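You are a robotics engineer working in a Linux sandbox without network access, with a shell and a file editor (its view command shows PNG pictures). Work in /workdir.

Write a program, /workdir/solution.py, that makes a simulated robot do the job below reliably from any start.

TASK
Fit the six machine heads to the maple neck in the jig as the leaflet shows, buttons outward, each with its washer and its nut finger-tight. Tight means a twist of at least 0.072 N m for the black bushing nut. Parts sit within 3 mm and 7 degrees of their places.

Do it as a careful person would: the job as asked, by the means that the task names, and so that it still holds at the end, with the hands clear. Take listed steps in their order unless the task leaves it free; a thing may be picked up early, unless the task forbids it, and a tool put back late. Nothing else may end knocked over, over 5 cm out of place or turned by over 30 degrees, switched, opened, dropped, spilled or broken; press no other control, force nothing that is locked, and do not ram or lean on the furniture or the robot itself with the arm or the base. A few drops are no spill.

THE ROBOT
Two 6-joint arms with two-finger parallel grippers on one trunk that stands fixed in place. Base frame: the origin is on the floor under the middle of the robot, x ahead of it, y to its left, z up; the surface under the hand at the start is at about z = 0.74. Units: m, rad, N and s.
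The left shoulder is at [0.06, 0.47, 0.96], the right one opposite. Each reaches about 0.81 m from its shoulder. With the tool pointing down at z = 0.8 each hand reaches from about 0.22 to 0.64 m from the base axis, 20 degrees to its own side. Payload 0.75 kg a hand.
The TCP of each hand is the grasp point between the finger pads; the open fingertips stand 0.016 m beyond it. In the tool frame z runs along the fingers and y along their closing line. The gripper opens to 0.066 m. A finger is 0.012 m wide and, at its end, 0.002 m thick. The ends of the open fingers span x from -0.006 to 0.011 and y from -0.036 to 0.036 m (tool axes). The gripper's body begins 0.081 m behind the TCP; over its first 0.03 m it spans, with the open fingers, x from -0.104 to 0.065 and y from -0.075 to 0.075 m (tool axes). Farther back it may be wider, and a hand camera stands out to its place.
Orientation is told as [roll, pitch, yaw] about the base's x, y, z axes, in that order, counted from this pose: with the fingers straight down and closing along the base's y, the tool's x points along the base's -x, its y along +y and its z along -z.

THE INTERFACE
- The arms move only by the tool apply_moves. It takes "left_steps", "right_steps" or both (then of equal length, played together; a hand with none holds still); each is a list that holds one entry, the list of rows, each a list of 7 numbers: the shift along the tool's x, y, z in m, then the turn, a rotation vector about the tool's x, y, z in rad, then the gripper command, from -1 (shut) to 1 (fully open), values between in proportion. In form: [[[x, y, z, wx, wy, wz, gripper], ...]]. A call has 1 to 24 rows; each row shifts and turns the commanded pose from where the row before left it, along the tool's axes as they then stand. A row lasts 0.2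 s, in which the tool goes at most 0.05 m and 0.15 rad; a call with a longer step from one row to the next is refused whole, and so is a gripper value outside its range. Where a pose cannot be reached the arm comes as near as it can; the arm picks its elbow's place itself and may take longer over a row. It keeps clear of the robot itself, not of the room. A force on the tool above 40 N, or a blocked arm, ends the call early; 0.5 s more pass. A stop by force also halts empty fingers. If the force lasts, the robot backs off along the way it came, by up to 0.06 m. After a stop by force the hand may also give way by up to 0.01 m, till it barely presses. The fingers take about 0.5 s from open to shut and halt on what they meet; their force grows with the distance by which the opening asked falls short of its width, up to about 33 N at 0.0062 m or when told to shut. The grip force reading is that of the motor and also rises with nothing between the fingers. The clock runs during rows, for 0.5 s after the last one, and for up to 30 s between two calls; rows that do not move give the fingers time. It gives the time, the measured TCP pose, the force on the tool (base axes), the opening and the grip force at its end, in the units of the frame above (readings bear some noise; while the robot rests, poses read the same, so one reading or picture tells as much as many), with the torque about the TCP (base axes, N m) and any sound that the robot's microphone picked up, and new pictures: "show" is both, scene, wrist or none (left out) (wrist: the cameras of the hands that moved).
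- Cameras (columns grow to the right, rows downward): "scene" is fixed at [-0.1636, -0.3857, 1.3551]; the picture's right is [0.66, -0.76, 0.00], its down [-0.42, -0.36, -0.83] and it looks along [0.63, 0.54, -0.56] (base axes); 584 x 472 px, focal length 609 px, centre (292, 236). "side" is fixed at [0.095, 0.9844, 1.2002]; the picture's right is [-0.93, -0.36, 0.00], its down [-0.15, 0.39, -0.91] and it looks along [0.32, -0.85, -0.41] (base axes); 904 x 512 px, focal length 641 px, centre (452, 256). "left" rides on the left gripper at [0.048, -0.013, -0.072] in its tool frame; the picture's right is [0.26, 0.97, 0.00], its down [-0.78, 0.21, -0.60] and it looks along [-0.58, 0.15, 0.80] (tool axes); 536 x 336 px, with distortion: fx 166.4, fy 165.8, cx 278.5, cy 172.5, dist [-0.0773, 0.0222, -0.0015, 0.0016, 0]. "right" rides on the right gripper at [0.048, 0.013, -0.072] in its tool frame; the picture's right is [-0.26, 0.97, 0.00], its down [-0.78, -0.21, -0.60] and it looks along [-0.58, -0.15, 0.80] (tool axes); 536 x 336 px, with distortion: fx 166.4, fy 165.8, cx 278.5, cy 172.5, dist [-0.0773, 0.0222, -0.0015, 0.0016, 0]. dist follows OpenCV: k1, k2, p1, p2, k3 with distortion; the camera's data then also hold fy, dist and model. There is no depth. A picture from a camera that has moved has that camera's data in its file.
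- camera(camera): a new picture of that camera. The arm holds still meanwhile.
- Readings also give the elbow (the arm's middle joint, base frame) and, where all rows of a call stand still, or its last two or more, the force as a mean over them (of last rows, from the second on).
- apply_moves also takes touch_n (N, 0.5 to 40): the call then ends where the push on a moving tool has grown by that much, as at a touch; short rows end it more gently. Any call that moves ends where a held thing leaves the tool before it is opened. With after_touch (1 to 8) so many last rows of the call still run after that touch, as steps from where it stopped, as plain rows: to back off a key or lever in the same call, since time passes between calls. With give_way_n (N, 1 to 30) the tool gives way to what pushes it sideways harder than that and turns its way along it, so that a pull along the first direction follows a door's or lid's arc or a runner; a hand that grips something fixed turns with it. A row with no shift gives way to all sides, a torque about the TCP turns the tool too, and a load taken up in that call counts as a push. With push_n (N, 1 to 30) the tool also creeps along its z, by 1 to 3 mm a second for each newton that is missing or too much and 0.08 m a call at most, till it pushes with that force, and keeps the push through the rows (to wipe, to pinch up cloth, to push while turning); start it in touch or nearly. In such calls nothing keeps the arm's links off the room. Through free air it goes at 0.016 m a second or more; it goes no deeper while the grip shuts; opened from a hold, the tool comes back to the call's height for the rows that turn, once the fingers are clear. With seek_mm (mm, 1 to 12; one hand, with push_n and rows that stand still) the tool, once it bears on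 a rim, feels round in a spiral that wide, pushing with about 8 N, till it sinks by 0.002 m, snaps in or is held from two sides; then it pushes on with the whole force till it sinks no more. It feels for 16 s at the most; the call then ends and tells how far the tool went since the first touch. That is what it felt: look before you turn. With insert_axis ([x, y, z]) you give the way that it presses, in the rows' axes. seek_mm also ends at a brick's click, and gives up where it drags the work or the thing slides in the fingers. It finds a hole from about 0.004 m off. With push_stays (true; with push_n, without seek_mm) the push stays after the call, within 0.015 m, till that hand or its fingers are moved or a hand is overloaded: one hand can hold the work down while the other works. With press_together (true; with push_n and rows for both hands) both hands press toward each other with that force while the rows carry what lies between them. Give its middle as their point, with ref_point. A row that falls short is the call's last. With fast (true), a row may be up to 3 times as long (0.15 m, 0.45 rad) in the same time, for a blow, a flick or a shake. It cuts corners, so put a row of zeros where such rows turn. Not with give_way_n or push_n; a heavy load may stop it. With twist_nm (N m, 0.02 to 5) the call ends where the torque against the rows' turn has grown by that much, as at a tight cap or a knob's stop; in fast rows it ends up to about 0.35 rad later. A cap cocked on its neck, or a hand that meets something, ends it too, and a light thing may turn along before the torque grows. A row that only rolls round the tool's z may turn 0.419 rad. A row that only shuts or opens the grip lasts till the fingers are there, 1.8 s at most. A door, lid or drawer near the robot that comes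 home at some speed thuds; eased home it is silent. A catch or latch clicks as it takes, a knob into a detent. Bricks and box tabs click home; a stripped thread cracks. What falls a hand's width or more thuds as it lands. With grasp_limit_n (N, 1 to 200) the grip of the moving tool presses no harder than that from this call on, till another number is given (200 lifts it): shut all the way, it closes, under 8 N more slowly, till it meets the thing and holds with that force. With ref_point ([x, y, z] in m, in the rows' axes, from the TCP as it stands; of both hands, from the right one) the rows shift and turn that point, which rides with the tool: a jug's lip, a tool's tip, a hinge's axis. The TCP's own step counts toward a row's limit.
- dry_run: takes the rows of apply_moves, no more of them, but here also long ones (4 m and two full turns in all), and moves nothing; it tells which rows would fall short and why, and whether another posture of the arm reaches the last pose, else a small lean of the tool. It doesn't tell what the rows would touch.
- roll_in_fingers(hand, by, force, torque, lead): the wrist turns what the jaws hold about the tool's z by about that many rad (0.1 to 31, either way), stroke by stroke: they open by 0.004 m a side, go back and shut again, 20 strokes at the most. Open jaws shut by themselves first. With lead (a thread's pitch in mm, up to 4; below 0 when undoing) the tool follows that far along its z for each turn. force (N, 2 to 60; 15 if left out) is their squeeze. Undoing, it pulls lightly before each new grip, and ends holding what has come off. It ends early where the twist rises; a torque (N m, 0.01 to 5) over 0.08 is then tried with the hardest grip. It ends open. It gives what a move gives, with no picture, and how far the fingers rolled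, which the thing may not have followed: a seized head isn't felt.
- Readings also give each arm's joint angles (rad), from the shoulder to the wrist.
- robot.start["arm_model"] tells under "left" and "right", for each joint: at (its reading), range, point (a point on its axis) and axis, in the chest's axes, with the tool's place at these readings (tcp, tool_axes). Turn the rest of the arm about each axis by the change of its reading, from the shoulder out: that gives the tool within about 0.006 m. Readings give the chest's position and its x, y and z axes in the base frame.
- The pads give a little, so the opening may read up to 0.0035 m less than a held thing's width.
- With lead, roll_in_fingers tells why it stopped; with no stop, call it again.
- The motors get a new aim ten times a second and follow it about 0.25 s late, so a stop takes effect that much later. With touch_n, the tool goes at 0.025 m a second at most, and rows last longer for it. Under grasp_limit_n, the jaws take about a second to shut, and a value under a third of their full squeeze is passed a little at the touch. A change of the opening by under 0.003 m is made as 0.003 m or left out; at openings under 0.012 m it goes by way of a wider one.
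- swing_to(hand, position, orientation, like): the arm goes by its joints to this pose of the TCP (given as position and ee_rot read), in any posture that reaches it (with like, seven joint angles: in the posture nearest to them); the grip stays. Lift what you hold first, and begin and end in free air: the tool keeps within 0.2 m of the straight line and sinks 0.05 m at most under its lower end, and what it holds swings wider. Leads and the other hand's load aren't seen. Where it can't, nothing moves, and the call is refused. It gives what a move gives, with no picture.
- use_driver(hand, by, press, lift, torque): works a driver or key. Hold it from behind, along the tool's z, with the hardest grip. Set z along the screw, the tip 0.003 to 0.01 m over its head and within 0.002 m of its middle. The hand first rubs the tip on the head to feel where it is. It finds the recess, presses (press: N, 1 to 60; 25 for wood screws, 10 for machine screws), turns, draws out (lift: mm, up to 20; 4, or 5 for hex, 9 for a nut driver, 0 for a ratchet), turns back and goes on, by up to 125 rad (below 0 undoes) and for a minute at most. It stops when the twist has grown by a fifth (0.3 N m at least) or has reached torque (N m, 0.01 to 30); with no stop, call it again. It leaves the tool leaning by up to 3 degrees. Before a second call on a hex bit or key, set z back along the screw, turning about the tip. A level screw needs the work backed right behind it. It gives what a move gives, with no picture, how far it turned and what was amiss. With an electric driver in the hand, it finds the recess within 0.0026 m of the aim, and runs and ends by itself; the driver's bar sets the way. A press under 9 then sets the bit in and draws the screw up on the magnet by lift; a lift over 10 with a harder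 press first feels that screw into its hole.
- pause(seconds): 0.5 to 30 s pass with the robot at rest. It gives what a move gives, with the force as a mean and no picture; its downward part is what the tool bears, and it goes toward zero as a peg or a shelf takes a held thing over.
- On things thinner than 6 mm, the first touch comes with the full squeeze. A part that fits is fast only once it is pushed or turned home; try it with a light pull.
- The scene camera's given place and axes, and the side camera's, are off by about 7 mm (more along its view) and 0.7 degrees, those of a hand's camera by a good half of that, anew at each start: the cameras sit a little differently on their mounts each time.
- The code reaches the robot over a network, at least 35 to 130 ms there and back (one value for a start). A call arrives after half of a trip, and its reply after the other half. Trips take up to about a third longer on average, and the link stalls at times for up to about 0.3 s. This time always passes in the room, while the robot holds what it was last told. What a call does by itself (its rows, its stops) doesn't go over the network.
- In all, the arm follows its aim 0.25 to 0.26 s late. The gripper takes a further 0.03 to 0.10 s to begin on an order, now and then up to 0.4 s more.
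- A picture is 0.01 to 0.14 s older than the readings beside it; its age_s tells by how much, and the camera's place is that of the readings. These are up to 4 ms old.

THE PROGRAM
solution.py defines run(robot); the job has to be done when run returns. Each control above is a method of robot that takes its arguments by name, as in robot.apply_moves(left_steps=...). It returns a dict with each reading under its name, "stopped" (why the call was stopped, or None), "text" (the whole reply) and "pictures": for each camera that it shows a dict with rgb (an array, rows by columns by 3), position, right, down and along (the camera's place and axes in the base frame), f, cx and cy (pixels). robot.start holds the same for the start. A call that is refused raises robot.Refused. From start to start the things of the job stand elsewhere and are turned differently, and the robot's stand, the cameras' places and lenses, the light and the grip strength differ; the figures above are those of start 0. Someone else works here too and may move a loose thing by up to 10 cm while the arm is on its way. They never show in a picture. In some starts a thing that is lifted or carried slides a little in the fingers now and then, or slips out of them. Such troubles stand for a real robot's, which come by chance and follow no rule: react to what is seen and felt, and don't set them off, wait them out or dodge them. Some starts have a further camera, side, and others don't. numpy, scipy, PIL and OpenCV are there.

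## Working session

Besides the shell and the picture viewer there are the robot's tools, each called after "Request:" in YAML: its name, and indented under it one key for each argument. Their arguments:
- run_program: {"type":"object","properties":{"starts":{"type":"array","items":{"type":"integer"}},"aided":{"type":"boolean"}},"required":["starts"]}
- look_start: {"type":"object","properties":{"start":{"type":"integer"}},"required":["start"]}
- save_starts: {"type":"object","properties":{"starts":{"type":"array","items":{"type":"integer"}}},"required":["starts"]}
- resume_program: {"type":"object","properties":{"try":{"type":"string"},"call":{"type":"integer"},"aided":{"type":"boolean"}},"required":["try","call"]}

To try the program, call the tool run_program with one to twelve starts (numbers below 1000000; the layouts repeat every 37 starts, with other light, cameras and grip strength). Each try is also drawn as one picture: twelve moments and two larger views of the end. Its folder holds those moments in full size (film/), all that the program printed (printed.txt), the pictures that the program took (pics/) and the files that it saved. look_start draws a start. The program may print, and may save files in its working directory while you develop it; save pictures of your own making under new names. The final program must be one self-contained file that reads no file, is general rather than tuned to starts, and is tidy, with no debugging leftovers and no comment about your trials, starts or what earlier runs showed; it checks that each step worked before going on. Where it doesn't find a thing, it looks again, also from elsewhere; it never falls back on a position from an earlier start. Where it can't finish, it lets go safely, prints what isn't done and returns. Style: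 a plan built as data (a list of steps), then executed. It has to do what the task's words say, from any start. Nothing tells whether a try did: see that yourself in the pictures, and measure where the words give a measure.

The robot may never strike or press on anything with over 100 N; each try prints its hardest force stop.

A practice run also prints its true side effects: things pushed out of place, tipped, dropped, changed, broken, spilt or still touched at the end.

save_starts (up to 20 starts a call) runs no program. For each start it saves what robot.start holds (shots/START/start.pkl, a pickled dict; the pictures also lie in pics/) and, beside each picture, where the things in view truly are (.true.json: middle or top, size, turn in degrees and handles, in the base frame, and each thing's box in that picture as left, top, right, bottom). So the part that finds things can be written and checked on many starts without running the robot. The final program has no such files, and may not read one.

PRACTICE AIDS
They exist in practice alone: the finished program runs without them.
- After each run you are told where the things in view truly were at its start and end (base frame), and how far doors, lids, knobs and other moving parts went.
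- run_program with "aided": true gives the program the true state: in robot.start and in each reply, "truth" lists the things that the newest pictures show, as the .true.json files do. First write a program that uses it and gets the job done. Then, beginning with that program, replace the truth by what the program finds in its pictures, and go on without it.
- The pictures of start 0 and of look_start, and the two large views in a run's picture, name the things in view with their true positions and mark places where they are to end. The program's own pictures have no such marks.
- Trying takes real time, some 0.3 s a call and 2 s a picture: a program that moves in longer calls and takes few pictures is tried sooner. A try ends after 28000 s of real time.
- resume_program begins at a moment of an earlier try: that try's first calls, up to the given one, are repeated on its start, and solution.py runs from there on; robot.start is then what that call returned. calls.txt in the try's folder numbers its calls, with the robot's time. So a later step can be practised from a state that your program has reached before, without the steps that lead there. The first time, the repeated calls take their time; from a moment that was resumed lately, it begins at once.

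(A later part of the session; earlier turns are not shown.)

```bash
cd /workdir && cat src/f_plan.py src/j_run.py
```

```text
# ------------------------------------------------------------------------------------------ choosing grips

def slab(x0, x1, y0, y1, top):
    return np.array([[x, y, top] for x in (x0, x1) for y in (y0, y1)])


BOARD_TOP, POCKET_FLOOR, REST_TOP, REST_FRONT, REST_BACK = 8 * MM, 12 * MM, 24 * MM, 0.515, 0.56
NUT_SEAT, THREAD_START, ROUND_POST, POST_TOP = 40 * MM, 46.2 * MM, 53.5 * MM, 59 * MM
BENCH_CORNER = (-0.218, -0.186)
FIXTURES = [slab(-0.043, 0.043, 0.07, 0.572, BOARD_TOP),       # the jig's board,
            slab(-0.051, 0.051, -0.077, 0.077, PLATE_TOP),     # its pocket plate
            slab(-0.041, 0.041, REST_FRONT, REST_BACK, REST_TOP),          # and its heel rest
            slab(-0.17, -0.16, -0.108, 0.186, RAIL_TOP),        # the rail along the bench's front
            slab(-0.25, 0.3, 0.695, 0.84, 0.04)]               # the parts of another job


class Ground:
    """How high things stand on the bench, widened by a narrow, a fair and a wide margin."""
    STEP, CORNER, SHAPE = 1.5 * MM, np.array([-0.5, -0.45]), (580, 880)
    MARGINS, PRICES = (1.5 * MM, 4.5 * MM, 9 * MM), (np.inf, 2.5, 0.6)

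    def __init__(self, blocks):
        heights = np.zeros(self.SHAPE, np.float32)
        for block in sorted(blocks, key=lambda block: block[:, 2].max()):
            cv2.fillConvexPoly(heights, cv2.convexHull(self.cells(block)[:, ::-1].copy()), float(block[:, 2].max()))
        sizes = [2 * round(margin / self.STEP) + 1 for margin in self.MARGINS]
        self.levels = [heights] + [cv2.dilate(heights, cv2.getStructuringElement(cv2.MORPH_ELLIPSE, (size, size))) for size in sizes]

    def cells(self, points):
        return np.clip(np.round((points[:, :2] - self.CORNER) / self.STEP), 0, np.array(self.SHAPE) - 1).astype(np.int32)

    def top(self, points, widened=0):
        return self.levels[widened][tuple(self.cells(np.atleast_2d(points)).T)]

    def bears(self, place):
        """Tells whether a part may lie flat at `place`."""
        return (place[:2] > BENCH_CORNER).all() and self.top(place + prism(ring(3, 6), 0)).min() - MM < place[2] < self.top(place, 1)[0] + MM

    def props(self, place):
        """Tells whether there is a step at `place` that a part may lean on."""
        around = self.top(place + prism(ring(11), 0))
        return (np.abs(around - place[2]) < MM).any() and self.top(place, 3)[0] > place[2] + 3 * MM

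    def crowding(self, points, floor=0.0):
        """The price of having the hand's `points` near things that stand out above `floor`."""
        cells = tuple(self.cells(points).T)
        for level, margin, price in zip(self.levels[1:], self.MARGINS, self.PRICES):
            if (level[cells] > np.maximum(floor + MM, points[:, 2] - min(0.6 * margin, 2.5 * MM))).any():
                return price
        return 0.0


@functools.cache
def hand_points(*openings):
    """Points on the fingers, the gripper's face and the camera, in the frame of the fingertips."""
    points = [[x, y, -0.093] for x in np.linspace(-0.107, 0.063, 18) for y in np.linspace(-0.076, 0.076, 16)]
    points += [[0.055, y, -0.084] for y in np.linspace(-0.035, 0.035, 8)]
    for opening, side, back in itertools.product(openings, (-1, 1), np.array([0, 3, 7, 12, 18, 25, 33, 42, 52, 64, 78]) * MM):
        a, b, c, d = finger_corners(opening, side, back)[4:]
        count = 3 + int(back / 0.012)
        points += [*np.linspace(a, b, count), *np.linspace(c, d, count), *np.linspace(a, c, count)[1:-1], *np.linspace(b, d, count)[1:-1]]
    return np.array(points)


Grip = namedtuple("Grip", "opening width force lowest")
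GRIPS = {HEAD.name: Grip(24 * MM, 7.8 * MM, 200, 17 * MM), WASHER.name: Grip(27 * MM, 16.2 * MM, 12, 0.0), NUT.name: Grip(25 * MM, 13.3 * MM, 20, 0.0)}
NOTCH = 7.5 * DEG
HEADINGS, TILTS = np.arange(48) * NOTCH, np.arange(0, 55, 6) * DEG
TIP_HALF, RIGHTING_TILT, SAFE_TILT = 4.93 * MM, 40 * DEG, 50 * DEG     # leaning farther, the hand's camera comes near the bench


def grip_pose(kind, place, heading, tilt):
    """The fingertips' pose for taking a part that stands at `place`. Flat parts are taken with the tips' low corners."""
    back = TIP_HALF * {HEAD.name: 0.0, NUT.name: min(1.0, tilt / (40 * DEG)), WASHER.name: min(1.0, tilt / (15 * DEG))}[kind.name]
    lift = GRIPS[kind.name].lowest + TIP_HALF * np.sin(tilt)
    return frame(place + lift * UP + back * np.cos(tilt) * along(heading), hand_axes(heading, tilt))


def strain(arm, pose, slack=0.0):
    """How badly the arm is placed for fine work at `pose`."""
    q = arm.solve(pose, slack)
    above = None if q is None else arm.solve(shifted(pose, HOVER * UP))
    if above is None:
        return np.inf
    elbow = 4 * max(0.0, 0.72 - q[2]) + 25 * max(0.0, BENT - q[2]) + 10 * max(0.0, BENT - above[2])
    shoulder = 8 * max(0.0, q[1] - 1.08) + 80 * max(0.0, q[1] - HIGHEST[1])
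    wrist = 3 * max(0.0, 0.5 - q[4]) + 0.1 * abs(q[5]) + 0.1 * abs(q[3]) + 4 * max(0.0, abs(q[5]) - 2.7)
    return shoulder + elbow + wrist


def grip_cost(arm, kind, pose, ground, floor=0.0):
    """Only for a nut on its post may the joints go to the very ends of their ranges."""
    cost, grip = strain(arm, pose, 0.015 * (kind is NUT and floor > REST_TOP)), GRIPS[kind.name]
    return cost if cost == np.inf else cost + ground.crowding(apply(pose, hand_points(grip.opening, grip.width)), floor)


def grip_costs(arm, kind, place, ground):
    """The cost of each tilt (rows) and heading (columns) of the hand at a part that stands at `place`."""
    if apart(place, arm.root) > 0.79:
        return np.full((len(TILTS), len(HEADINGS)), np.inf)
    costs = np.array([[grip_cost(arm, kind, grip_pose(kind, place, heading, tilt), ground, max(0.0, place[2])) for heading in HEADINGS] for tilt in TILTS])
    return costs + (2.0 * TILTS ** 2 + 0.5 * TILTS + (TILTS > SAFE_TILT) * (1.0 if place[2] > REST_TOP else 10.0))[:, None]


def foothold(part):
    """The place for which the part's grip is planned; a machine head is taken by its sleeve, wherever that is."""
    lowest = GRIPS[part.kind.name].lowest
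    if part.leans and part.kind is HEAD:
        return np.r_[apply(part.pose, SLEEVE)[:2], part.floor - lowest]
    return np.r_[apply(part.pose, lowest * UP)[:2], part.floor]


def taking_costs(arm, part, ground):
    """Like `grip_costs`. At a flat part both fingertips need something to stand on; a head on its side is gripped across its post."""
    place, costs = foothold(part), grip_costs(arm, part.kind, foothold(part), ground)
    if part.kind is not HEAD:
        sideways = np.array([along(heading + np.pi / 2) for heading in HEADINGS]) * GRIPS[part.kind.name].opening / 2
        costs[:, np.minimum(ground.top(place + sideways, 1), ground.top(place - sideways, 1)) < part.floor - MM] += 6.0
        costs += (3.0 * (part.floor > 0) + 1.5 * (part.kind is WASHER)) * TILTS[:, None]
    elif part.leans:
        rights = (np.cos(HEADINGS - part.yaw) < 0) & (TILTS[:, None] >= RIGHTING_TILT)
        costs += np.where(np.abs(wrap(HEADINGS - part.yaw, np.pi)) <= NOTCH / 2 + 1e-9, 12.0 * ~rights, np.inf)
    return costs


Carry = namedtuple("Carry", "cost arm part tilt heading turn target")
Carry.__doc__ = "Take `part` with `arm` at this `tilt` and `heading`, `turn` the hand about the vertical and put the part at the place `target`."


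def best_carry(arm, part, taking, target, leaving):
    """Join the costs of `taking` the part and of `leaving` it at the pose `target`; only a head has to keep to its yaw."""
    def turned(costs, angle):
        return np.maximum(*(np.roll(costs, -int(rounded_off(angle / NOTCH)), axis=1) for rounded_off in (np.floor, np.ceil)))

    if part.kind is NUT:
        taking = np.where(np.abs(wrap(HEADINGS - part.yaw, NUT.period)) <= NOTCH / 2 + 1e-9, taking, np.inf)
    if part.kind is HEAD:
        turn = heading_of(target[:, 0]) - part.yaw
        costs, headings = np.hstack([taking + turned(leaving, turn), turned(taking, -turn) + leaving]), np.r_[HEADINGS, HEADINGS - turn]
    else:
        costs, headings = taking + leaving.min(1, keepdims=True), HEADINGS
    i, j = np.unravel_index(costs.argmin(), costs.shape)
    if part.kind is not HEAD:
        turn = HEADINGS[leaving[i].argmin()] - HEADINGS[j]
    return Carry(costs[i, j], arm, part, TILTS[i], headings[j], turn, target[:3, 3])


def best_hook(arms, ground, start, way):
    """The arm and the pose in which the low corner of the shut fingertips is best drawn from `start` along `way`."""
    def cost(arm, pose):
        return max(strain(arm, end) + min(ground.crowding(apply(end, hand_points(0.0)), RAIL_TOP), 10) for end in (pose, shifted(pose, way)))

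    price, *choice = cheapest((cost(arm, pose) + 2.0 * tilt ** 2 + 0.5 * along(heading) @ unit(way), arm, pose)
                              for arm, heading, tilt in itertools.product(arms, HEADINGS, TILTS[(TILTS > 20 * DEG) & (TILTS < SAFE_TILT)])
                              for pose in [grip_pose(WASHER, start, heading, tilt)])
    if price == np.inf:
        raise Setback(f"no hand reaches {np.round(start, 3)}")
    log('hook', round(price, 1), choice[0].side, round(hand_heading(choice[1]) / DEG), tilt_index(choice[1]) * 6, mm(start), mm(way))
    return choice


TURNING_HEIGHT, NEARLY_HOME, LEAD = 43 * MM, NUT_SEAT + 0.7 * MM, MM / (2 * np.pi)
START_STEPS, STROKE_PRICES = (2, 4, 8, 12), {3: 7.5, 5: 5.0, 6: 4.0, 8: 2.0, 16: 1.0, 24: 0.7}     # lengths of strokes, in notches


def stroke_costs(costs, steps):
    """From the `costs` of single poses, those of clockwise strokes over so many `steps`, by the heading at which they start."""
    return np.max([np.roll(costs, step, axis=1) for step in range(steps + 1)], axis=0)


def to_flats(heading, nut):
    """How far a hand has to turn clockwise from `heading` to have the nut's flats between its fingers."""
    return (heading - nut.yaw + NOTCH) % NUT.period - NOTCH


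@dataclass
class Strokes:
    """Clockwise strokes of `length` about the `post`, which start at `heading` with the hand leaning by `tilt`."""
    arm: Arm
    post: np.ndarray
    tilt: float
    heading: float
    length: float

    def pose(self, nut, turn):
        height = NUT_SEAT + 2 * MM + max(0.0, nut.place[2] - NUT_SEAT) / 4
        return grip_pose(NUT, self.post + height * UP, self.heading - turn, self.tilt)

    def sweep(self, nut, end):
        """The poses from the hand's present turn to the turn `end`."""
        start = wrap(self.heading - self.length / 2 - hand_heading(self.arm.pose)) + self.length / 2
        return [self.pose(nut, turn) for turn in np.linspace(start, end, 2 + int(abs(end - start) / 0.099))[1:]]


def best_strokes(poses, post, nut):
    """The best strokes by each arm's costs of single `poses`. A nut that is nearly home is to be taken by its flats."""
    def costs(arm, steps):
        askew = (nut.place[2] < NEARLY_HOME) & (to_flats(HEADINGS, nut) > (steps - 3) * NOTCH)
        return stroke_costs(poses[arm], steps) + STROKE_PRICES[steps] + 10 * askew

    price, arm, steps = cheapest((costs(*option).min(), *option) for option in itertools.product(poses, STROKE_PRICES))
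    if price == np.inf:
        raise Setback("the nut is out of reach")
    i, j = np.unravel_index(costs(arm, steps).argmin(), poses[arm].shape)
    log('strokes', round(price, 1), arm.side, steps * 7.5, round(TILTS[i] / DEG), round(HEADINGS[j] / DEG))
    return Strokes(arm, post, TILTS[i], HEADINGS[j], steps * NOTCH)


def neck_hold(spot, pitch, roll):
    """The fingertips' pose on the neck, in its frame: leaning by `pitch` toward the headstock and by `roll` across."""
    height = max(9 * MM, 1.5 * MM + 32 * MM * np.sin(roll) + TIP_HALF * np.sin(pitch))
    return frame([(19 * MM - height) * np.tan(roll), spot, height], rot_y(-roll) @ hand_axes(-np.pi / 2, pitch))


def best_hold(arm, ground, spots, pitches, course):
    """The hold that suits all of the neck's `course`: (pose, where along the neck it is propped, whether it rises)."""
    def cost(spot, pitch, roll):
        hold, total = neck_hold(spot, pitch, roll), 0.5 * pitch + 6 * roll ** 2 + roll
        for pose, prop, rises in course:
            tips = pose @ hold
            q = arm.solve(tips)
            if q is None:
                return np.inf
            torque = 15 * wrist_reach(q) + borne(spot, prop) * np.hypot(*(tips[:3, 3] - arm.root)[:2])
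            total += (min(strain(arm, tips), 6) + min(ground.crowding(apply(tips, hand_points(0.05))), 30)) / len(course)
            total += 2 * max(0.0, torque - (10.6 if rises else 11.6)) ** 2
        return total

    options = itertools.product(spots, pitches * DEG, np.arange(0, 19, 3) * DEG)
    price, choice = min((cost(*option), option) for option in options)
    if price == np.inf:
        raise Setback("the neck is out of reach")
    log('hold', round(price, 2), choice[0], round(choice[1] / DEG), round(choice[2] / DEG))
    return neck_hold(*choice)


def borne(spot, prop):
    """The part of the neck's weight that a hand at `spot` bears while the neck is propped at `prop`."""
    return NECK_WEIGHT * (NECK_BALANCE - prop) / (spot - prop)


NECK_SHIFT, HEEL_LANE, OVER_POSTS = 0.12, 0.095, 0.076
HEADSTOCK_HOLDS = (0.17, 0.2, 0.23), np.arange(20, 41, 5)


def heel_course(neck):
    """The neck's way while its heel is drawn along the jig and laid on the rest; the headstock trails on the bench."""
    length = 0.6
    tip = apply(neck, [0, NECK_TIP, 0]) * [1, 1, 0]
    heel, end = apply(neck, [0, NECK_TIP + length, 0]) * [1, 1, 0], NECK_SHIFT + NECK_TIP + length - 0.012
    beside = max(heel[1], end - 0.035)
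    course = [(neck, NECK_TIP, False)]
    for goal in np.array([[min(heel[0], HEEL_LANE + 0.02), heel[1], 0.008], [HEEL_LANE, beside, 0.010], [HEEL_LANE, beside, 0.048],
                          [-0.018, end, 0.048], [-0.018, end, 0.027]]):
        for point in np.linspace(heel, goal, 12):
            tip = (point - length * unit(point - tip)) * [1, 1, 0]
        course.append((lying(tip, goal, NECK_TIP), NECK_TIP, goal[2] > 0.04))
        heel = goal
    return course


def headstock_course(neck):
    """The neck's way from beside the plate to over the posts, while its heel slides on the rest."""
    x, y, z = neck[:3, 3]
    prop = apply(neck, [0, (REST_BACK - y) / neck[1, 1], 0]) * [1, 1, 0] + REST_TOP * UP
    out = max(x, 0.094)
    return [(neck, REST_FRONT - y, False), (lying([out, y, z + 2 * MM], prop + 2 * MM * UP), REST_FRONT - y, False),
            (lying([out, y, OVER_POSTS], prop), REST_BACK - y, True), (lying([0, y, OVER_POSTS], prop), REST_BACK - y, True),
            (lying([0, 0, OVER_POSTS], [0, REST_BACK, REST_TOP]), REST_BACK, False)]


def aside_course(neck):
    """The way of a neck that lies on the posts, up and back to beside the plate."""
    prop = REST_BACK - neck[1, 3]
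    lifted = lying(neck[:3, 3] * [1, 1, 0] + OVER_POSTS * UP, apply(neck, [0, prop, 0]))
    aside = lying([0.11, NECK_SHIFT, 4 * MM], [0, REST_BACK, REST_TOP])
    return [(neck, prop, False), (lifted, prop, True), *headstock_course(aside)[-2::-1]]


# ------------------------------------------------------------------------------------------------ the plan

Step = namedtuple("Step", "stage what action arguments", defaults=((),))
PLACES = range(len(POSTS))
PLAN = [Step("jig", "find the jig", Job.find_jig),
        Step("jig", "calibrate the arms on the jig", Job.calibrate),
        Step("parts", "find the parts", Job.survey),
        Step("room", "make room round the jig", Job.make_room),
        Step("neck", "keep the neck off the plate", Job.uncover_heads),
        *[Step("neck", f"seat machine head {k + 1}", Job.seat_head, (k,)) for k in PLACES],
        Step("neck", "refine the calibration", Job.recalibrate),
        Step("neck", "lay the heel on its rest", Job.rest_heel),
        Step("neck", "lower the neck over the posts", Job.lower_neck),
        Step("neck", "align the neck", Job.align_neck),
        *[Step(f"washer {k + 1}", f"fit washer {k + 1}", Job.fit_washer, (k,)) for k in PLACES],
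        *[Step(f"nut {k + 1}", f"{verb} nut {k + 1}", action, (k,))
          for k in PLACES for verb, action in (("start", Job.start_nut), ("tighten", Job.tighten_nut))]]
ATTEMPTS = 8


def attempt(job, what, action, *arguments):
    """Tells whether the action went through."""
    try:
        action(job, *arguments)
    except (Setback, job.robot.Refused) as trouble:
        print(f"{what}: {trouble}")
        return False
    return True


def carry_out(job, plan):
    """Go through the plan; after a setback, take it up again where that step's stage begins. Gives the steps left undone."""
    at, setbacks = 0, Counter()
    while at < len(plan):
        step = plan[at]
        if attempt(job, step.what, step.action, *step.arguments):
            at += 1
            continue
        setbacks[step.what] += 1
        if not any(attempt(job, "recover", Job.recover) for _ in range(3)) or setbacks[step.what] == ATTEMPTS:
            break
        at = [each.stage for each in plan].index(step.stage)
    return plan[at:]


def run(robot):
    job = Job(robot)
    undone = carry_out(job, PLAN)
    attempt(job, "stand clear", Job.stand_clear)
    print("Not done: " + ", ".join(step.what for step in undone) if undone else "All six machine heads are fitted.")
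```

```bash
cd /workdir && sed -n 1,250p src/g_job.py
```

```text
# ------------------------------------------------------------------------------------ finding and carrying

SEATS = [frame(pocket - np.sign(pocket[0]) * np.array([2 * MM, 0, 0]) + POCKET_FLOOR * UP, rot_z(0.0 if pocket[0] > 0 else np.pi))
         for pocket in POCKETS]
POSTS = [seat[:3, 3] * [1, 1, 0] for seat in SEATS]
NECK_HOME = frame(REST_TOP * UP)
MISSEATED = [frame(4 * MM * UP, rot_z(yaw)) for yaw in np.arange(-20, 21, 5) * DEG] + [
    frame(2 * MM * UP + 1.5 * MM * along(way), rot(-lean * along(way + np.pi / 2))) for way in np.arange(8) * np.pi / 4 for lean in (0.15, 0.25)]
SURVEY = [(-0.13, 0.6), (-0.13, 0.44), (0.05, 0.4), (-0.13, 0.28), (0.05, 0.18), (-0.13, 0.12), (-0.13, -0.02), (-0.13, -0.14), (0.06, -0.12)]
LOOKS_ROUND = [[(0.0, 0.0, -0.5), (0.0, 0.0, 0.5)], [(0.0, -0.07, 0.0), (0.0, 0.07, 0.0), (-0.06, 0.0, 0.0)], [(0.06, 0.0, -1.0), (0.0, 0.0, 1.1)]]
BENCH_X, BENCH_Y = np.arange(-0.25, 0.17, 1.25 * MM), np.arange(-0.23, 0.69, 1.25 * MM)
SPOTS = [np.array([x, y, 0.0]) for x in (-0.13, -0.115, -0.1) for y in np.arange(-0.15, 0.4, 0.015)]
RELAY_PRICE, KERB_X, NECK_SIDE = 3.0, -0.1, 0.058
TOUCH, PUSH = 3.0, 4.5      # N
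NUT_OPENING, TIGHTENING_GRIP = 23 * MM, 27
ACROSS_FLATS, RIDE = 13.3 * MM, 0.55 * MM       # the opening on a nut's flats, and how it grows once the nut resists


def blocks_of(part):
    return [apply(part.pose, piece.corners) for piece in part.kind.pieces if not piece.hole]


def footprint(kind, pose):
    return np.vstack(blocks_of(Part(kind, pose))) * [1, 1, 0]


def tilt_index(pose):
    return np.abs(TILTS - np.arccos(min(1.0, -pose[2, 2]))).argmin()


class Job(Cell):
    """What is known of the parts, and the steps that fit them."""

    def __init__(self, robot):
        super().__init__(robot)
        self.loose, self.fitted, self.neck = [], {}, None
        self.hand = None            # the arm that holds a small part, the part and its pose in the fingers
        self.trail = []             # the way that the hand has come with the neck
        self.failed_grips = []      # their places and headings
        self.misses = []            # places where a part was expected in vain
        self.approaches = {}        # by the number of fitted parts: the arms and headings with which the next one was brought
        self.taken_spots = []       # spots where something may lie unseen
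        self.doubts = 0             # above zero while the heads in the plate need another look
        self.counts = Counter()

    def count(self, *what):
        """How often `what` has come up, this time included."""
        self.counts[what] += 1
        return self.counts[what]

    def ground(self, *without, more=()):
        trunk = apply(self.arms[0].base, slab(-0.1, 0.175, -0.7, 0.7, 0.84))
        parts = [part for part in [*self.loose, *self.fitted.values(), self.neck, *more] if part and part not in without]
        return Ground(FIXTURES + [trunk] + [block for part in parts for block in blocks_of(part)])

    def lacking(self, kind, loose=None):
        return len(POSTS) - sum(part.kind is kind for part in [*(self.loose if loose is None else loose), *self.fitted.values()])

    def loose_in(self, views, ys, keen=True):
        def new(part):
            disproved = part.quality < 0.92 and sum(apart(part.place, place) < 0.012 for place in self.misses) > 3
            return not disproved and all(apart(part.place, done.place) > 0.011 for done in self.fitted.values())

        def lacking(upright):
            return [kind for kind in KINDS if self.lacking(kind, distinct([*filter(new, upright), *self.loose])) > 0]

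        return list(filter(new, find_parts(views, BENCH_X, ys, self.ground(*self.loose, *self.fitted.values()), keen, lacking)))

    def note(self, parts):
        """Keep the best sightings, and no more of a kind than there can be."""
        self.loose = []
        for part in distinct(parts):
            self.loose += [part] * (self.lacking(part.kind) > 0)

    def survey(self, kinds=KINDS):
        """Look over the bench, and again from elsewhere while parts of these kinds are lacking."""
        views, self.views, self.loose = self.views, [], []
        aside = 0.3 * (self.count("survey") % 3 - 1)
        for shift, swing in ((0.0, 0.0), (0.07, 0.6), (-0.04, -0.6)):
            views += [self.look_at([x, y + shift, 0], swing=swing + aside) for x, y in SURVEY + [(0.0, 0.0)] * bool(self.fitted)]
            if self.neck is None:
                self.find_neck(views)
            self.note(self.loose_in(views, BENCH_Y, keen=swing != 0 or bool(self.fitted)) + self.loose)
            log('survey', [self.lacking(kind) for kind in (HEAD, WASHER, NUT)], [(p.kind.name[-4:], mm(p.place), round(p.quality, 2), 'leans' * int(p.leans)) for p in self.loose if p.quality < 0.9 or p.leans or p.floor])
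            dump_views(views)
            if all(self.lacking(kind) <= 0 for kind in kinds):
                return

    def look_round(self, place):
        """Look again at the bench round `place`, and from elsewhere while parts are lacking; what is seen replaces what was known."""
        self.loose, views = [part for part in self.loose if apart(part.place, place) > 0.05], []
        for looks in LOOKS_ROUND:
            views += [self.look_at(np.clip(place + [x, y, 0], [-0.15, -0.14, 0], [0.06, 0.6, 0]), swing=swing) for x, y, swing in looks]
            seen = self.loose_in(views, BENCH_Y[np.abs(BENCH_Y - place[1]) < 0.2])
            self.note(seen + [part for part in self.loose if not any(covers(other, part.place) for other in seen)])
            log('looked round', mm(place), [self.lacking(kind) for kind in (HEAD, WASHER, NUT)], [(p.kind.name[-4:], mm(p.place), round(p.quality, 2), 'leans' * int(p.leans)) for p in seen if apart(p.place, place) < 0.05 or p.quality < 0.9])
            if all(self.lacking(kind) <= 0 for kind in KINDS):
                return
        self.taken_spots.append(place)

    def free_spots(self, kind, ground, count=6):
        """Clear places on the bench that both hands reach well."""
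        room = np.vstack([prism(ring(radius), 0) for radius in (0, 8, 15, 22 if kind is HEAD else 18)])
        spots = sorted(SPOTS, key=lambda spot: max(np.linalg.norm(spot - arm.root) for arm in self.arms) + 0.05 * min(ground.crowding(spot + room), 99))
        chosen = []
        for spot in spots:
            if all(apart(spot, other) > 0.028 for other in chosen) and all(apart(spot, other) > 0.04 for other in self.taken_spots):
                chosen.append(spot)
        return chosen[:count]

    def ways_to_take(self, parts):
        """The costs of all grips, by arm and part; those that have failed before cost more."""
        taking = {(arm, part): taking_costs(arm, part, ground) for part in parts for ground in [self.ground(part)] for arm in self.arms}
        for ((_, part), costs), (place, heading) in itertools.product(taking.items(), self.failed_grips):
            costs += (apart(part.place, place) < 0.012) * (1.0 + 2.0 * (np.abs(wrap(HEADINGS - heading)) < 25 * DEG))
        return taking

    def relays(self, kind, taking, target=None, leaving=None):
        """Carries to free spots, with the cost of getting the part from there to `target` counted in."""
        ground = self.ground()
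        for spot in self.free_spots(kind, ground):
            there = {arm: grip_costs(arm, kind, spot, ground) for arm in self.arms}
            for yaw in HEADINGS[::2] if kind is HEAD else [0.0]:
                laid = Part(kind, frame(spot, rot_z(yaw)))
                onward = cheapest([best_carry(arm, laid, there[arm], target, leaving[arm]) for arm in self.arms]).cost if leaving else 0.0
                first = cheapest([best_carry(arm, part, costs, laid.pose, there[arm]) for (arm, part), costs in taking.items()])
                yield first._replace(cost=first.cost + onward + RELAY_PRICE + ground.crowding(footprint(kind, laid.pose)))

    def plan_carry(self, kind, target, leaving):
        """The best way to get a loose part to `target`; it may first lead to a spot where the part is handed over or turned."""
        searches = 1 if any(part.kind is kind for part in self.loose) else 4
        if self.lacking(kind) > 0 and self.count("search", len(self.fitted)) <= searches:
            self.survey([kind])
        while (tumbled_ones := [part for part in self.loose if part.kind is kind and part.leans]) and self.count("ease", len(self.fitted)) <= 6:
            self.ease(tumbled_ones[0])
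        parts = [part for part in self.loose if part.kind is kind and not part.leans]
        taking = self.ways_to_take([part for part in parts if part.floor > RAIL_TOP + 2 * MM] or parts)
        options = [Carry(np.inf, *[None] * 6)]
        options += [best_carry(arm, part, costs, target, leaving[arm]) for (arm, part), costs in taking.items() if kind is not HEAD or not part.floor]
        if taking and cheapest(options).cost > RELAY_PRICE + min(costs.min() for costs in leaving.values()) + 1.0:
            options += self.relays(kind, taking, target, leaving)
        carry = cheapest(options)
        if carry.cost == np.inf:
            if parts:
                self.ease(parts[0])
            else:
                self.loose = [part for part in self.loose if part.kind is not kind]
            raise Setback(f"no {kind.name} is found within reach")
        return carry

    def fetch(self, kind, target, leaving):
        """Pick up a part that is to go to the pose `target`; gives the axes that it is to have there. Ways tried before cost more."""
        tried = self.approaches.setdefault(len(self.fitted), [])
        leaving = {arm: costs + 0.4 * sum((np.abs(wrap(HEADINGS - heading)) < 20 * DEG) * (hand is arm) for hand, heading in tried)
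                   for arm, costs in leaving.items()}
        for _ in range(4):
            carry = self.plan_carry(kind, target, leaving)
            goal = self.pick_up(carry)
            if np.array_equal(carry.target, target[:3, 3]):
                tried.append((carry.arm, carry.heading + carry.turn))
                return goal[:3, :3]
            self.lay_down(goal)
        raise Setback(f"the {kind.name} does not come within reach")

    def make_room(self):
        """Move parts that the filled jig would shut in, or that the neck would sweep along, to free spots."""
        def shut_in(part):
            heads, neck = [Part(HEAD, seat) for seat in SEATS], Part(NECK, NECK_HOME)
            later = self.ground(part, more=heads) if part.kind is HEAD else self.ground(part, self.neck, more=heads + [neck])
            in_the_way = part.leans or part.kind is not HEAD and part.place[0] > NECK_SIDE
            return in_the_way or min(taking_costs(arm, part, later).min() for arm in self.arms) > 2.0

        tried = []
        for _ in range(12):
            part = next((part for part in self.loose if part.place[0] > KERB_X + 0.01 and part not in tried and shut_in(part)), None)
            if part is None:
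                return
            tried.append(part)
            taking = self.ways_to_take([part])
            if part.leans or part.kind is not HEAD and min(costs.min() for costs in taking.values()) > 5.0:
                self.ease(part)
            elif (carry := cheapest(self.relays(part.kind, taking))).cost < np.inf:
                self.lay_down(self.pick_up(carry))

    def drag(self, start, way, ground):
        """Hook a corner of the shut fingertips in at `start` and draw it along the level `way`."""
        arm, pose = best_hook(self.arms, ground, start, way)
        self.travel(arm, shifted(pose, HOVER * UP), opening=0.0)
        arm.move(shifted(pose, 0.016 * UP), stride=0.005)
        arm.swoop(shifted(pose, 5 * MM * UP), 8 * MM, MM)
        self.touch_down(arm, pose, arm.pose[2, 3] - pose[2, 3])
        arm.move(shifted(pose, way), stride=0.003, free=False, force=TOUCH)
        log('  dragged', mm(arm.pose[:3, 3] - pose[:3, 3] - way), np.round(arm.efforts(), 1))
        self.rise(arm, 0.075)

    def draw_out(self, part):
        """Drag a washer or nut by its hole, or a head by its sleeve, to where it can be gripped."""
        def cost(way):
            track = np.vstack([footprint(part.kind, part.pose) + share * way for share in (0.3, 0.6, 1.0)])
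            there = Part(part.kind, shifted(part.pose if part.kind is HEAD else frame(part.place), way), floor=part.floor)
            gripping = min(20.0, *(taking_costs(arm, there, ground).min() for arm in self.arms))
            askew = abs(along(part.yaw) @ unit(way)) if part.kind is HEAD else 1 - along(part.yaw) @ unit(way)
            return gripping + 20 * np.linalg.norm(way) + 10 * part.leans * askew + 50 * np.mean(ground.top(track) > part.floor + MM)

        ground = self.ground(part)
        way = min((reach * along(heading) for reach in (0.02, 0.032) for heading in HEADINGS[::4]), key=cost)
        hook = apply(part.pose, 17 * MM * UP) - 8 * MM * unit(way) if part.kind is HEAD else apply(part.pose, part.kind.height / 2 * UP)
        self.drag(hook, way, ground)
        self.look_round(part.place + way)

    def ease(self, part):
        """Bring a part that has tumbled, or is hard to get at, into a better position."""
        cost, arm, costs = cheapest((costs.min(), arm, costs) for (arm, _), costs in self.ways_to_take([part]).items())
        if part.kind is HEAD and cost < np.inf:
            i, j = np.unravel_index(costs.argmin(), costs.shape)
            self.pick_up(Carry(cost, arm, part, TILTS[i], HEADINGS[j], 0.0, part.place))
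            self.put_aside()
        else:
            self.draw_out(part)

    def relocate(self, part, view):
        score, pose = seek(view, part, 7 * MM, (-0.1, 0.0, 0.1) if part.kind.period else (0.0,))
        found = fit_part([view], Part(part.kind, pose, floor=part.floor), ON_BENCH * [1, 1, 0.2, 1, 1, 1])
        log('  hover', mm(found.place - part.place), round(score, 2), round(found.quality, 2), tru(view.arm, part.kind.name, part.place))
        if found.quality < 0.5:
            self.misses += [part.place] * 2
            self.look_round(part.place)
            raise Setback(f"the {part.kind.name} is not where it was")
        part.pose, part.quality = found.pose, found.quality

    def touch_down(self, arm, goal, start=0.0, look=False):
        """Lower the fingertips toward `goal`, from `start` above it, until they come no lower; they keep bearing down."""
        arm.move(shifted(goal, start * UP), stride=0.002, free=False)
        for _ in range(20):
            before = arm.pose[2, 3] - goal[2, 3]
            arm.press(TOUCH, shifted(goal, before * UP) if before > 3 * MM else None, look=look)
            log('  touch', mm(arm.pose[:3, 3] - goal[:3, 3]), np.round(arm.efforts(), 1))
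            if arm.pose[2, 3] - goal[2, 3] > before - 0.6 * MM or before < -5 * MM:
                return

    def pick_up(self, carry):
        """Grip and lift the part; gives the pose that it is to have at the carry's target."""
        arm, part, yaw = carry.arm, carry.part, carry.part.yaw
        kind, grip = part.kind, GRIPS[part.kind.name]
        log('carry', kind.name, round(carry.cost, 1), arm.side, round(carry.tilt / DEG), round(carry.heading / DEG), round(wrap(carry.turn) / DEG), mm(part.place), mm(carry.target))
        flat = kind is not HEAD or part.leans

        def goal():
            turn = wrap(part.yaw - carry.heading, np.pi if part.leans else kind.period) if part.leans or kind is NUT else (kind is HEAD) * wrap(part.yaw - yaw)
```

```bash
cd /workdir && sed -n 251,500p src/g_job.py
```

```text
            return grip_pose(kind, foothold(part), carry.heading + turn, carry.tilt)

        self.failed_grips.append((part.place, carry.heading))
        self.relocate(part, self.snap(arm, shifted(goal(), (HOVER + 8 * MM * (kind is HEAD)) * UP), grip.opening))
        for height in (HOVER - 8 * MM, 10 * MM, 4 * MM):
            arm.move(shifted(goal(), height * UP), stride=0.005)
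        if flat:
            self.stand_astride(arm, part, goal)
        else:
            arm.move(goal(), stride=0.002, free=False)
        held = inverse(arm.pose) @ (frame(part.place * [1, 1, 0] + part.floor * UP, rot_z(part.yaw)) if kind is not HEAD else part.pose)
        width = arm.grip(0.0, force=grip.force)
        log('  gripped', mm(width), mm(held[:3, 3]), mm((inverse(arm.pose) @ part.pose)[:3, 3]))
        if abs(width - grip.width) > 2 * MM:
            arm.grip(grip.opening)
            self.misses.append(part.place)
            self.look_round(part.place)
            raise Setback(f"the fingers missed the {kind.name}")
        self.failed_grips.pop()
        self.loose.remove(part)
        self.hand = (arm, part, frame(held[:3, 3] * [1, 0, 1], held[:3, :3]))
        if not flat and not part.floor:
            arm.move(shifted(arm.pose, 15 * MM * UP), stride=0.005, rest=3, look=True)
            self.insist(arm.seen())
        return frame(carry.target, rot_z(carry.turn + (yaw if kind is HEAD else part.yaw + wrap(carry.heading - hand_heading(arm.pose)))))

    def stand_astride(self, arm, part, goal):
        """Set the fingertips down on both sides of a flat part; `goal` gives their pose for the part as it is last seen."""
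        for attempt in range(3):
            if attempt:
                arm.move(shifted(goal(), 5 * MM * UP), stride=0.003)
            arm.settle(shifted(goal(), 4 * MM * UP), across=1.0 * MM, height=2.5 * MM, turn=2 * DEG, tries=3)
            self.touch_down(arm, goal(), look=True)
            view = arm.seen()
            found = fit_part([view], part, ON_BENCH * [0.25, 0.25, 0.2, 1, 1, 0.2], (2, 1.5, 1), finger_blocks(view))
            log('  near', mm(found.place - part.place), round(found.quality, 2))
            if found.quality > 0.6:
                part.pose = found.pose
            miss = (inverse(goal()) @ arm.pose)[:3, 3]
            if abs(miss[0]) < 1.6 * MM * -goal()[2, 2] and abs(miss[1]) < 2.5 * MM and arm.pose[2, 3] < goal()[2, 3] + 1.5 * MM:
                return

    def holds(self):
        arm, part, _ = self.hand
        return arm.width > GRIPS[part.kind.name].width - 3.6 * MM

    def check_grip(self):
        if not self.holds():
            raise Setback(f"the {self.hand[1].kind.name} slipped out of the fingers")

    def inspect(self, view):
        """Tells whether the view shows the held part well; if so, takes its pose in the fingers from there."""
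        self.check_grip()
        arm, part, held = self.hand
        best = in_fingers(view, part.kind, held)
        log('  in hand', mm(rot_z(-hand_heading(view.tips)) @ (best.pose - view.tips @ held)[:3, 3]), np.round(rotvec(view.tips[:3, :3].T @ best.pose[:3, :3] @ held[:3, :3].T) / DEG), round(best.quality, 2), mm(arm.width), mm(best.place), tru(arm, part.kind.name, best.place))
        if best.quality > 0.52:
            seen = inverse(view.tips) @ best.pose
            self.hand = (arm, part, frame(seen[:3, 3], held[:3, :3]) if part.kind is WASHER else seen)
        return best.quality > 0.52

    def insist(self, view):
        """Have the held part taken afresh if it does not show well; where that does not help, the light is at fault."""
        if not self.inspect(view) and self.count("slid", len(self.fitted)) % 3:
            raise Setback(f"the {self.hand[1].kind.name} does not sit well in the fingers")

    def holding_at(self, pose, rise=0.0):
        """The fingertips' pose that has the held part `rise` above `pose`."""
        return shifted(pose @ inverse(self.hand[2]), rise * UP)

    def carried(self):
        return self.hand[0].pose @ self.hand[2]

    def headroom(self, goal):
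        """The least height at which the held part goes to the fingertip pose `goal`; it would roll or topple if it fell far."""
        (arm, part, held), ground = self.hand, self.ground()
        points = np.vstack([hand_points(0.02), *blocks_of(Part(part.kind, held))])
        for height in GRIPS[part.kind.name].lowest + np.array([0.03, 0.048, 0.076]):
            end = arm.solve(self.within_reach(arm, at_height(goal, height)))
            if end is not None:
                way = arm.arc(end, height)
                way = np.linspace([arm.q, *way[:-1]], way, 4).reshape(-1, 6)
                poses = [at_height(pose, max(height, pose[2, 3]) - 0.014) for pose in map(arm.pose_at, way)]
                if not any(ground.crowding(apply(pose, points)) for pose in poses):
                    return height
        return TRAVEL_HEIGHT

    def bring(self, pose):
        """Carry the held part to `pose`, keeping low as far as the jig's side; gives a view of it there."""
        arm, goal = self.hand[0], self.holding_at(pose)
        if self.carried()[0, 3] < KERB_X + 0.03 < pose[0, 3]:
            kerb = frame([KERB_X, *goal[1:3, 3]], goal[:3, :3])
            kerb = at_height(kerb, self.headroom(kerb))
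            if kerb[2, 3] < TRAVEL_HEIGHT and arm.solve(kerb) is not None:
                self.travel(arm, kerb, height=kerb[2, 3])
                self.check_grip()
        view = self.snap(arm, goal, height=self.headroom(goal))
        self.check_grip()
        return view

    def let_go(self, pose):
        self.check_grip()
        (arm, part, _), self.hand = self.hand, None
        arm.grip(GRIPS[part.kind.name].opening)
        return Part(part.kind, pose, 1.0)

    def lay_down(self, pose, wary=True):
        """Set the held part on the bench; where it may hang lower than known, the hand feels its way down."""
        arm, part, _ = self.hand
        sure = self.inspect(self.bring(shifted(pose, (0.04 if part.kind is HEAD else 0.02) * UP)))
        clear = 0.03 if part.kind is HEAD and not sure else 6 * MM
        arm.move(self.holding_at(pose, clear + 2 * MM), stride=0.005)
        self.touch_down(arm, self.holding_at(pose), clear - 4 * MM)
        arm.follow([arm.q], free=False)
        rise = (self.carried() - pose)[2, 3]
        if wary and rise > 4 * MM:
            self.taken_spots.append(pose[:3, 3])
            raise Setback(f"the {part.kind.name} does not come down on the bench")
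        self.loose.append(self.let_go(frame(self.carried()[:3, 3] * [1, 1, 0], rot_z(heading_of(self.carried()[:, 0])))))
        self.rise(arm, 0.075)
        if not sure or rise > 2.5 * MM or pose[2, 2] < np.cos(5 * DEG):
            self.look_round(pose[:3, 3])

    def put_aside(self):
        """Lay the held part on a free spot: about upright where the hand can tip it so far, or else so that the next grip can."""
        def cost(laid):
            total = min(grip_cost(arm, kind, self.holding_at(laid.pose), ground), 30 + strain(arm, self.holding_at(laid.pose)))
            total += min(ground.crowding(footprint(kind, laid.pose)), 20)
            if laid.leans and kind is HEAD:
                onward = grip_pose(kind, foothold(laid), laid.yaw + np.pi, RIGHTING_TILT)
                return total + 15 + min(10, *(grip_cost(each, kind, onward, ground) for each in self.arms))
            return total + 8 * np.arccos(min(1.0, laid.pose[2, 2]))

        (arm, part, held), ground, kind = self.hand, self.ground(), self.hand[1].kind
        attitudes = [axes for tilt in np.arange(-36, 49, 6) * DEG if (axes := hand_axes(0.0, tilt) @ held[:3, :3])[2, 2] > np.cos(26 * DEG)]
        options = itertools.product(self.free_spots(kind, ground), HEADINGS[::2], [*attitudes, part.pose[:3, :3]])
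        self.lay_down(min((Part(kind, resting(kind, rot_z(yaw) @ axes, spot)) for spot, yaw, axes in options), key=cost).pose, wary=False)

    def recover(self):
        """After a setback: put down what is held, let go of anything else, and look for what has fallen."""
        if self.trail:
            self.take_neck_back()
        if self.hand and self.holds():
            self.put_aside()
        for arm in self.arms:
            if not arm.opening:
                arm.grip(np.clip(arm.width + 0.012, NUT_OPENING, FULL_OPENING))
        if self.hand:
            (arm, part, _), self.hand = self.hand, None
            place = arm.pose[:3, 3]
            log('LOST', part.kind.name, mm(place), tru(arm, part.kind.name, place))
            self.doubts += part.kind is HEAD
            for index, post in enumerate(POSTS):
                if part.kind is not HEAD and apart(place, post) < 8 * MM:
                    self.fitted.setdefault((part.kind.name, index), Part(part.kind, frame(post + THREAD_START * UP)))
            self.look_round(place)

    def stand_clear(self):
        for arm in sorted(self.arms, key=lambda arm: -arm.pose[2, 3]):
            arm.grip(max(arm.opening, NUT_OPENING))
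            self.park(arm)

    # Machine heads.

    def sight_seat(self, seat, view):
        """See that the held head has not slid; gives the seat where the arm's readings have it."""
        arm, _, held = self.hand
        seat = shifted(seat, apply(inverse(self.register(view)), seat[:3, 3]) - seat[:3, 3])
        seen = fit_part([view], Part(HEAD_ON_PLATE, view.tips @ held), np.r_[[0.4 * MM] * 3, [0.01] * 3], (2, 1.5, 1), hidden_by=finger_blocks(view))
        log('  at seat', mm(seat[:3, 3]), round(seen.quality, 2), mm((inverse(view.tips) @ seen.pose - held)[:3, 3]), mm(arm.width), tru(arm, 'head', seen.place))
        if seen.quality < 0.25:
            raise Setback("the machine head has slid in the fingers")
        return seat

    def lower_head(self, seat):
        """Work the held head into its pocket, down to the floor."""
        def sunk():
            log('   ', mm(untwist(inverse(seat) @ self.carried()) * [1, 1, 1, .0573, .0573, .0573]), np.round(arm.efforts(), 1), tru(arm, 'head', seat[:3, 3]))
            return self.carried()[2, 3] < seat[2, 3] + 1.3 * MM

        arm = self.hand[0]
        for radius, turn in ((2.0 * MM, 0.0), (2.0 * MM, 1.5 * DEG), (3.0 * MM, -1.5 * DEG)):
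            aim = seat @ frame(axes=rot_z(turn))
            arm.move(self.holding_at(aim, 7.5 * MM), stride=0.004)
            arm.settle(self.holding_at(aim, 6.5 * MM), across=0.4 * MM, height=1.5 * MM, turn=0.7 * DEG, tries=10)
            sunk()
            arm.move(self.holding_at(aim, -0.5 * MM), stride=0.0015, free=False)
            if sunk():
                return
            drift = np.clip((self.carried() - aim)[:3, 3] * [1, 1, 0], -2.5 * MM, 2.5 * MM)
            arm.stir(self.holding_at(aim, -0.5 * MM), aim[:3, 3], spiral(radius) - drift)
            sunk()
            arm.move(self.holding_at(aim, -1.5 * MM), stride=0.002, free=False)
            if sunk():
                return
        raise Setback("the machine head does not go into its pocket")

    def check_heads(self):
        """Look at the plate with both hands; a head that is not down in its pocket counts as loose again."""
        swing = 0.5 * ((self.doubts % 3) - 1)
        views = [self.look_at(PLATE_TOP * UP, 0.17, swing, arm) for arm in sorted(self.arms, key=lambda arm: arm in self.parked)]
        for view in views:
            self.register(view)

        def shows(model, seat):
            others = [block for head in self.fitted.values() if head.pose is not seat for block in blocks_of(head)]
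            quality = fit_part(views, Part(model, seat), np.r_[0.4 * MM, 0.4 * MM, 0.1 * MM, 0.003, 0.003, 0.02], (2, 1.5, 1), hidden_by=others).quality
            log('  shows', model.name, mm(seat[:2, 3]), round(quality, 2), tru(views[-1].arm, 'head', seat[:3, 3] * [1.7, 1, 3])) if quality < 0.85 else 0
            return quality > 0.63

        amiss = [key for key, head in self.fitted.items() if not shows(HEAD_IN_POCKET, head.pose)]
        for key in amiss:
            seat = self.fitted[key].pose
            head = best_of([(views, Part(HEAD_ON_PLATE, seat @ way)) for way in MISSEATED], np.r_[2 * MM, 2 * MM, MM, 0.04, 0.04, 0.1], 6 * MM)
            log('  amiss', key, mm(untwist(inverse(seat) @ head.pose)), round(head.quality, 2))
            if head.quality > SURE and (head.place[2] > POCKET_FLOOR + MM or head.pose[2, 2] < np.cos(4 * DEG)):
                del self.fitted[key]
                self.loose.append(Part(HEAD, head.pose, head.quality, head.place[2]))
            elif shows(EMPTY_POCKET, seat):
                del self.fitted[key]
                self.look_round(seat[:3, 3])
        self.doubts = (self.doubts + 1) * bool(amiss)
        if amiss:
            raise Setback("a machine head does not sit in its pocket")

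    def seat_head(self, rank):
        """The pockets are filled from the farthest to the nearest, so that no hand has to reach over a post."""
        index = sorted(range(len(SEATS)), key=lambda k: -np.linalg.norm(POSTS[k] - self.nearer(POSTS[k]).root))[rank]
        if (HEAD.name, index) not in self.fitted:
            seat, ground = SEATS[index], self.ground(*[part for part in self.loose if part.floor > RAIL_TOP + 2 * MM])
            self.fetch(HEAD, seat, {arm: grip_costs(arm, HEAD, seat[:3, 3], ground) for arm in self.arms})
            self.lower_head(self.sight_seat(seat, self.bring(shifted(seat, 0.032 * UP))))
            self.fitted[HEAD.name, index], self.doubts = self.let_go(seat), 1
        if self.doubts:
            self.check_heads()
```

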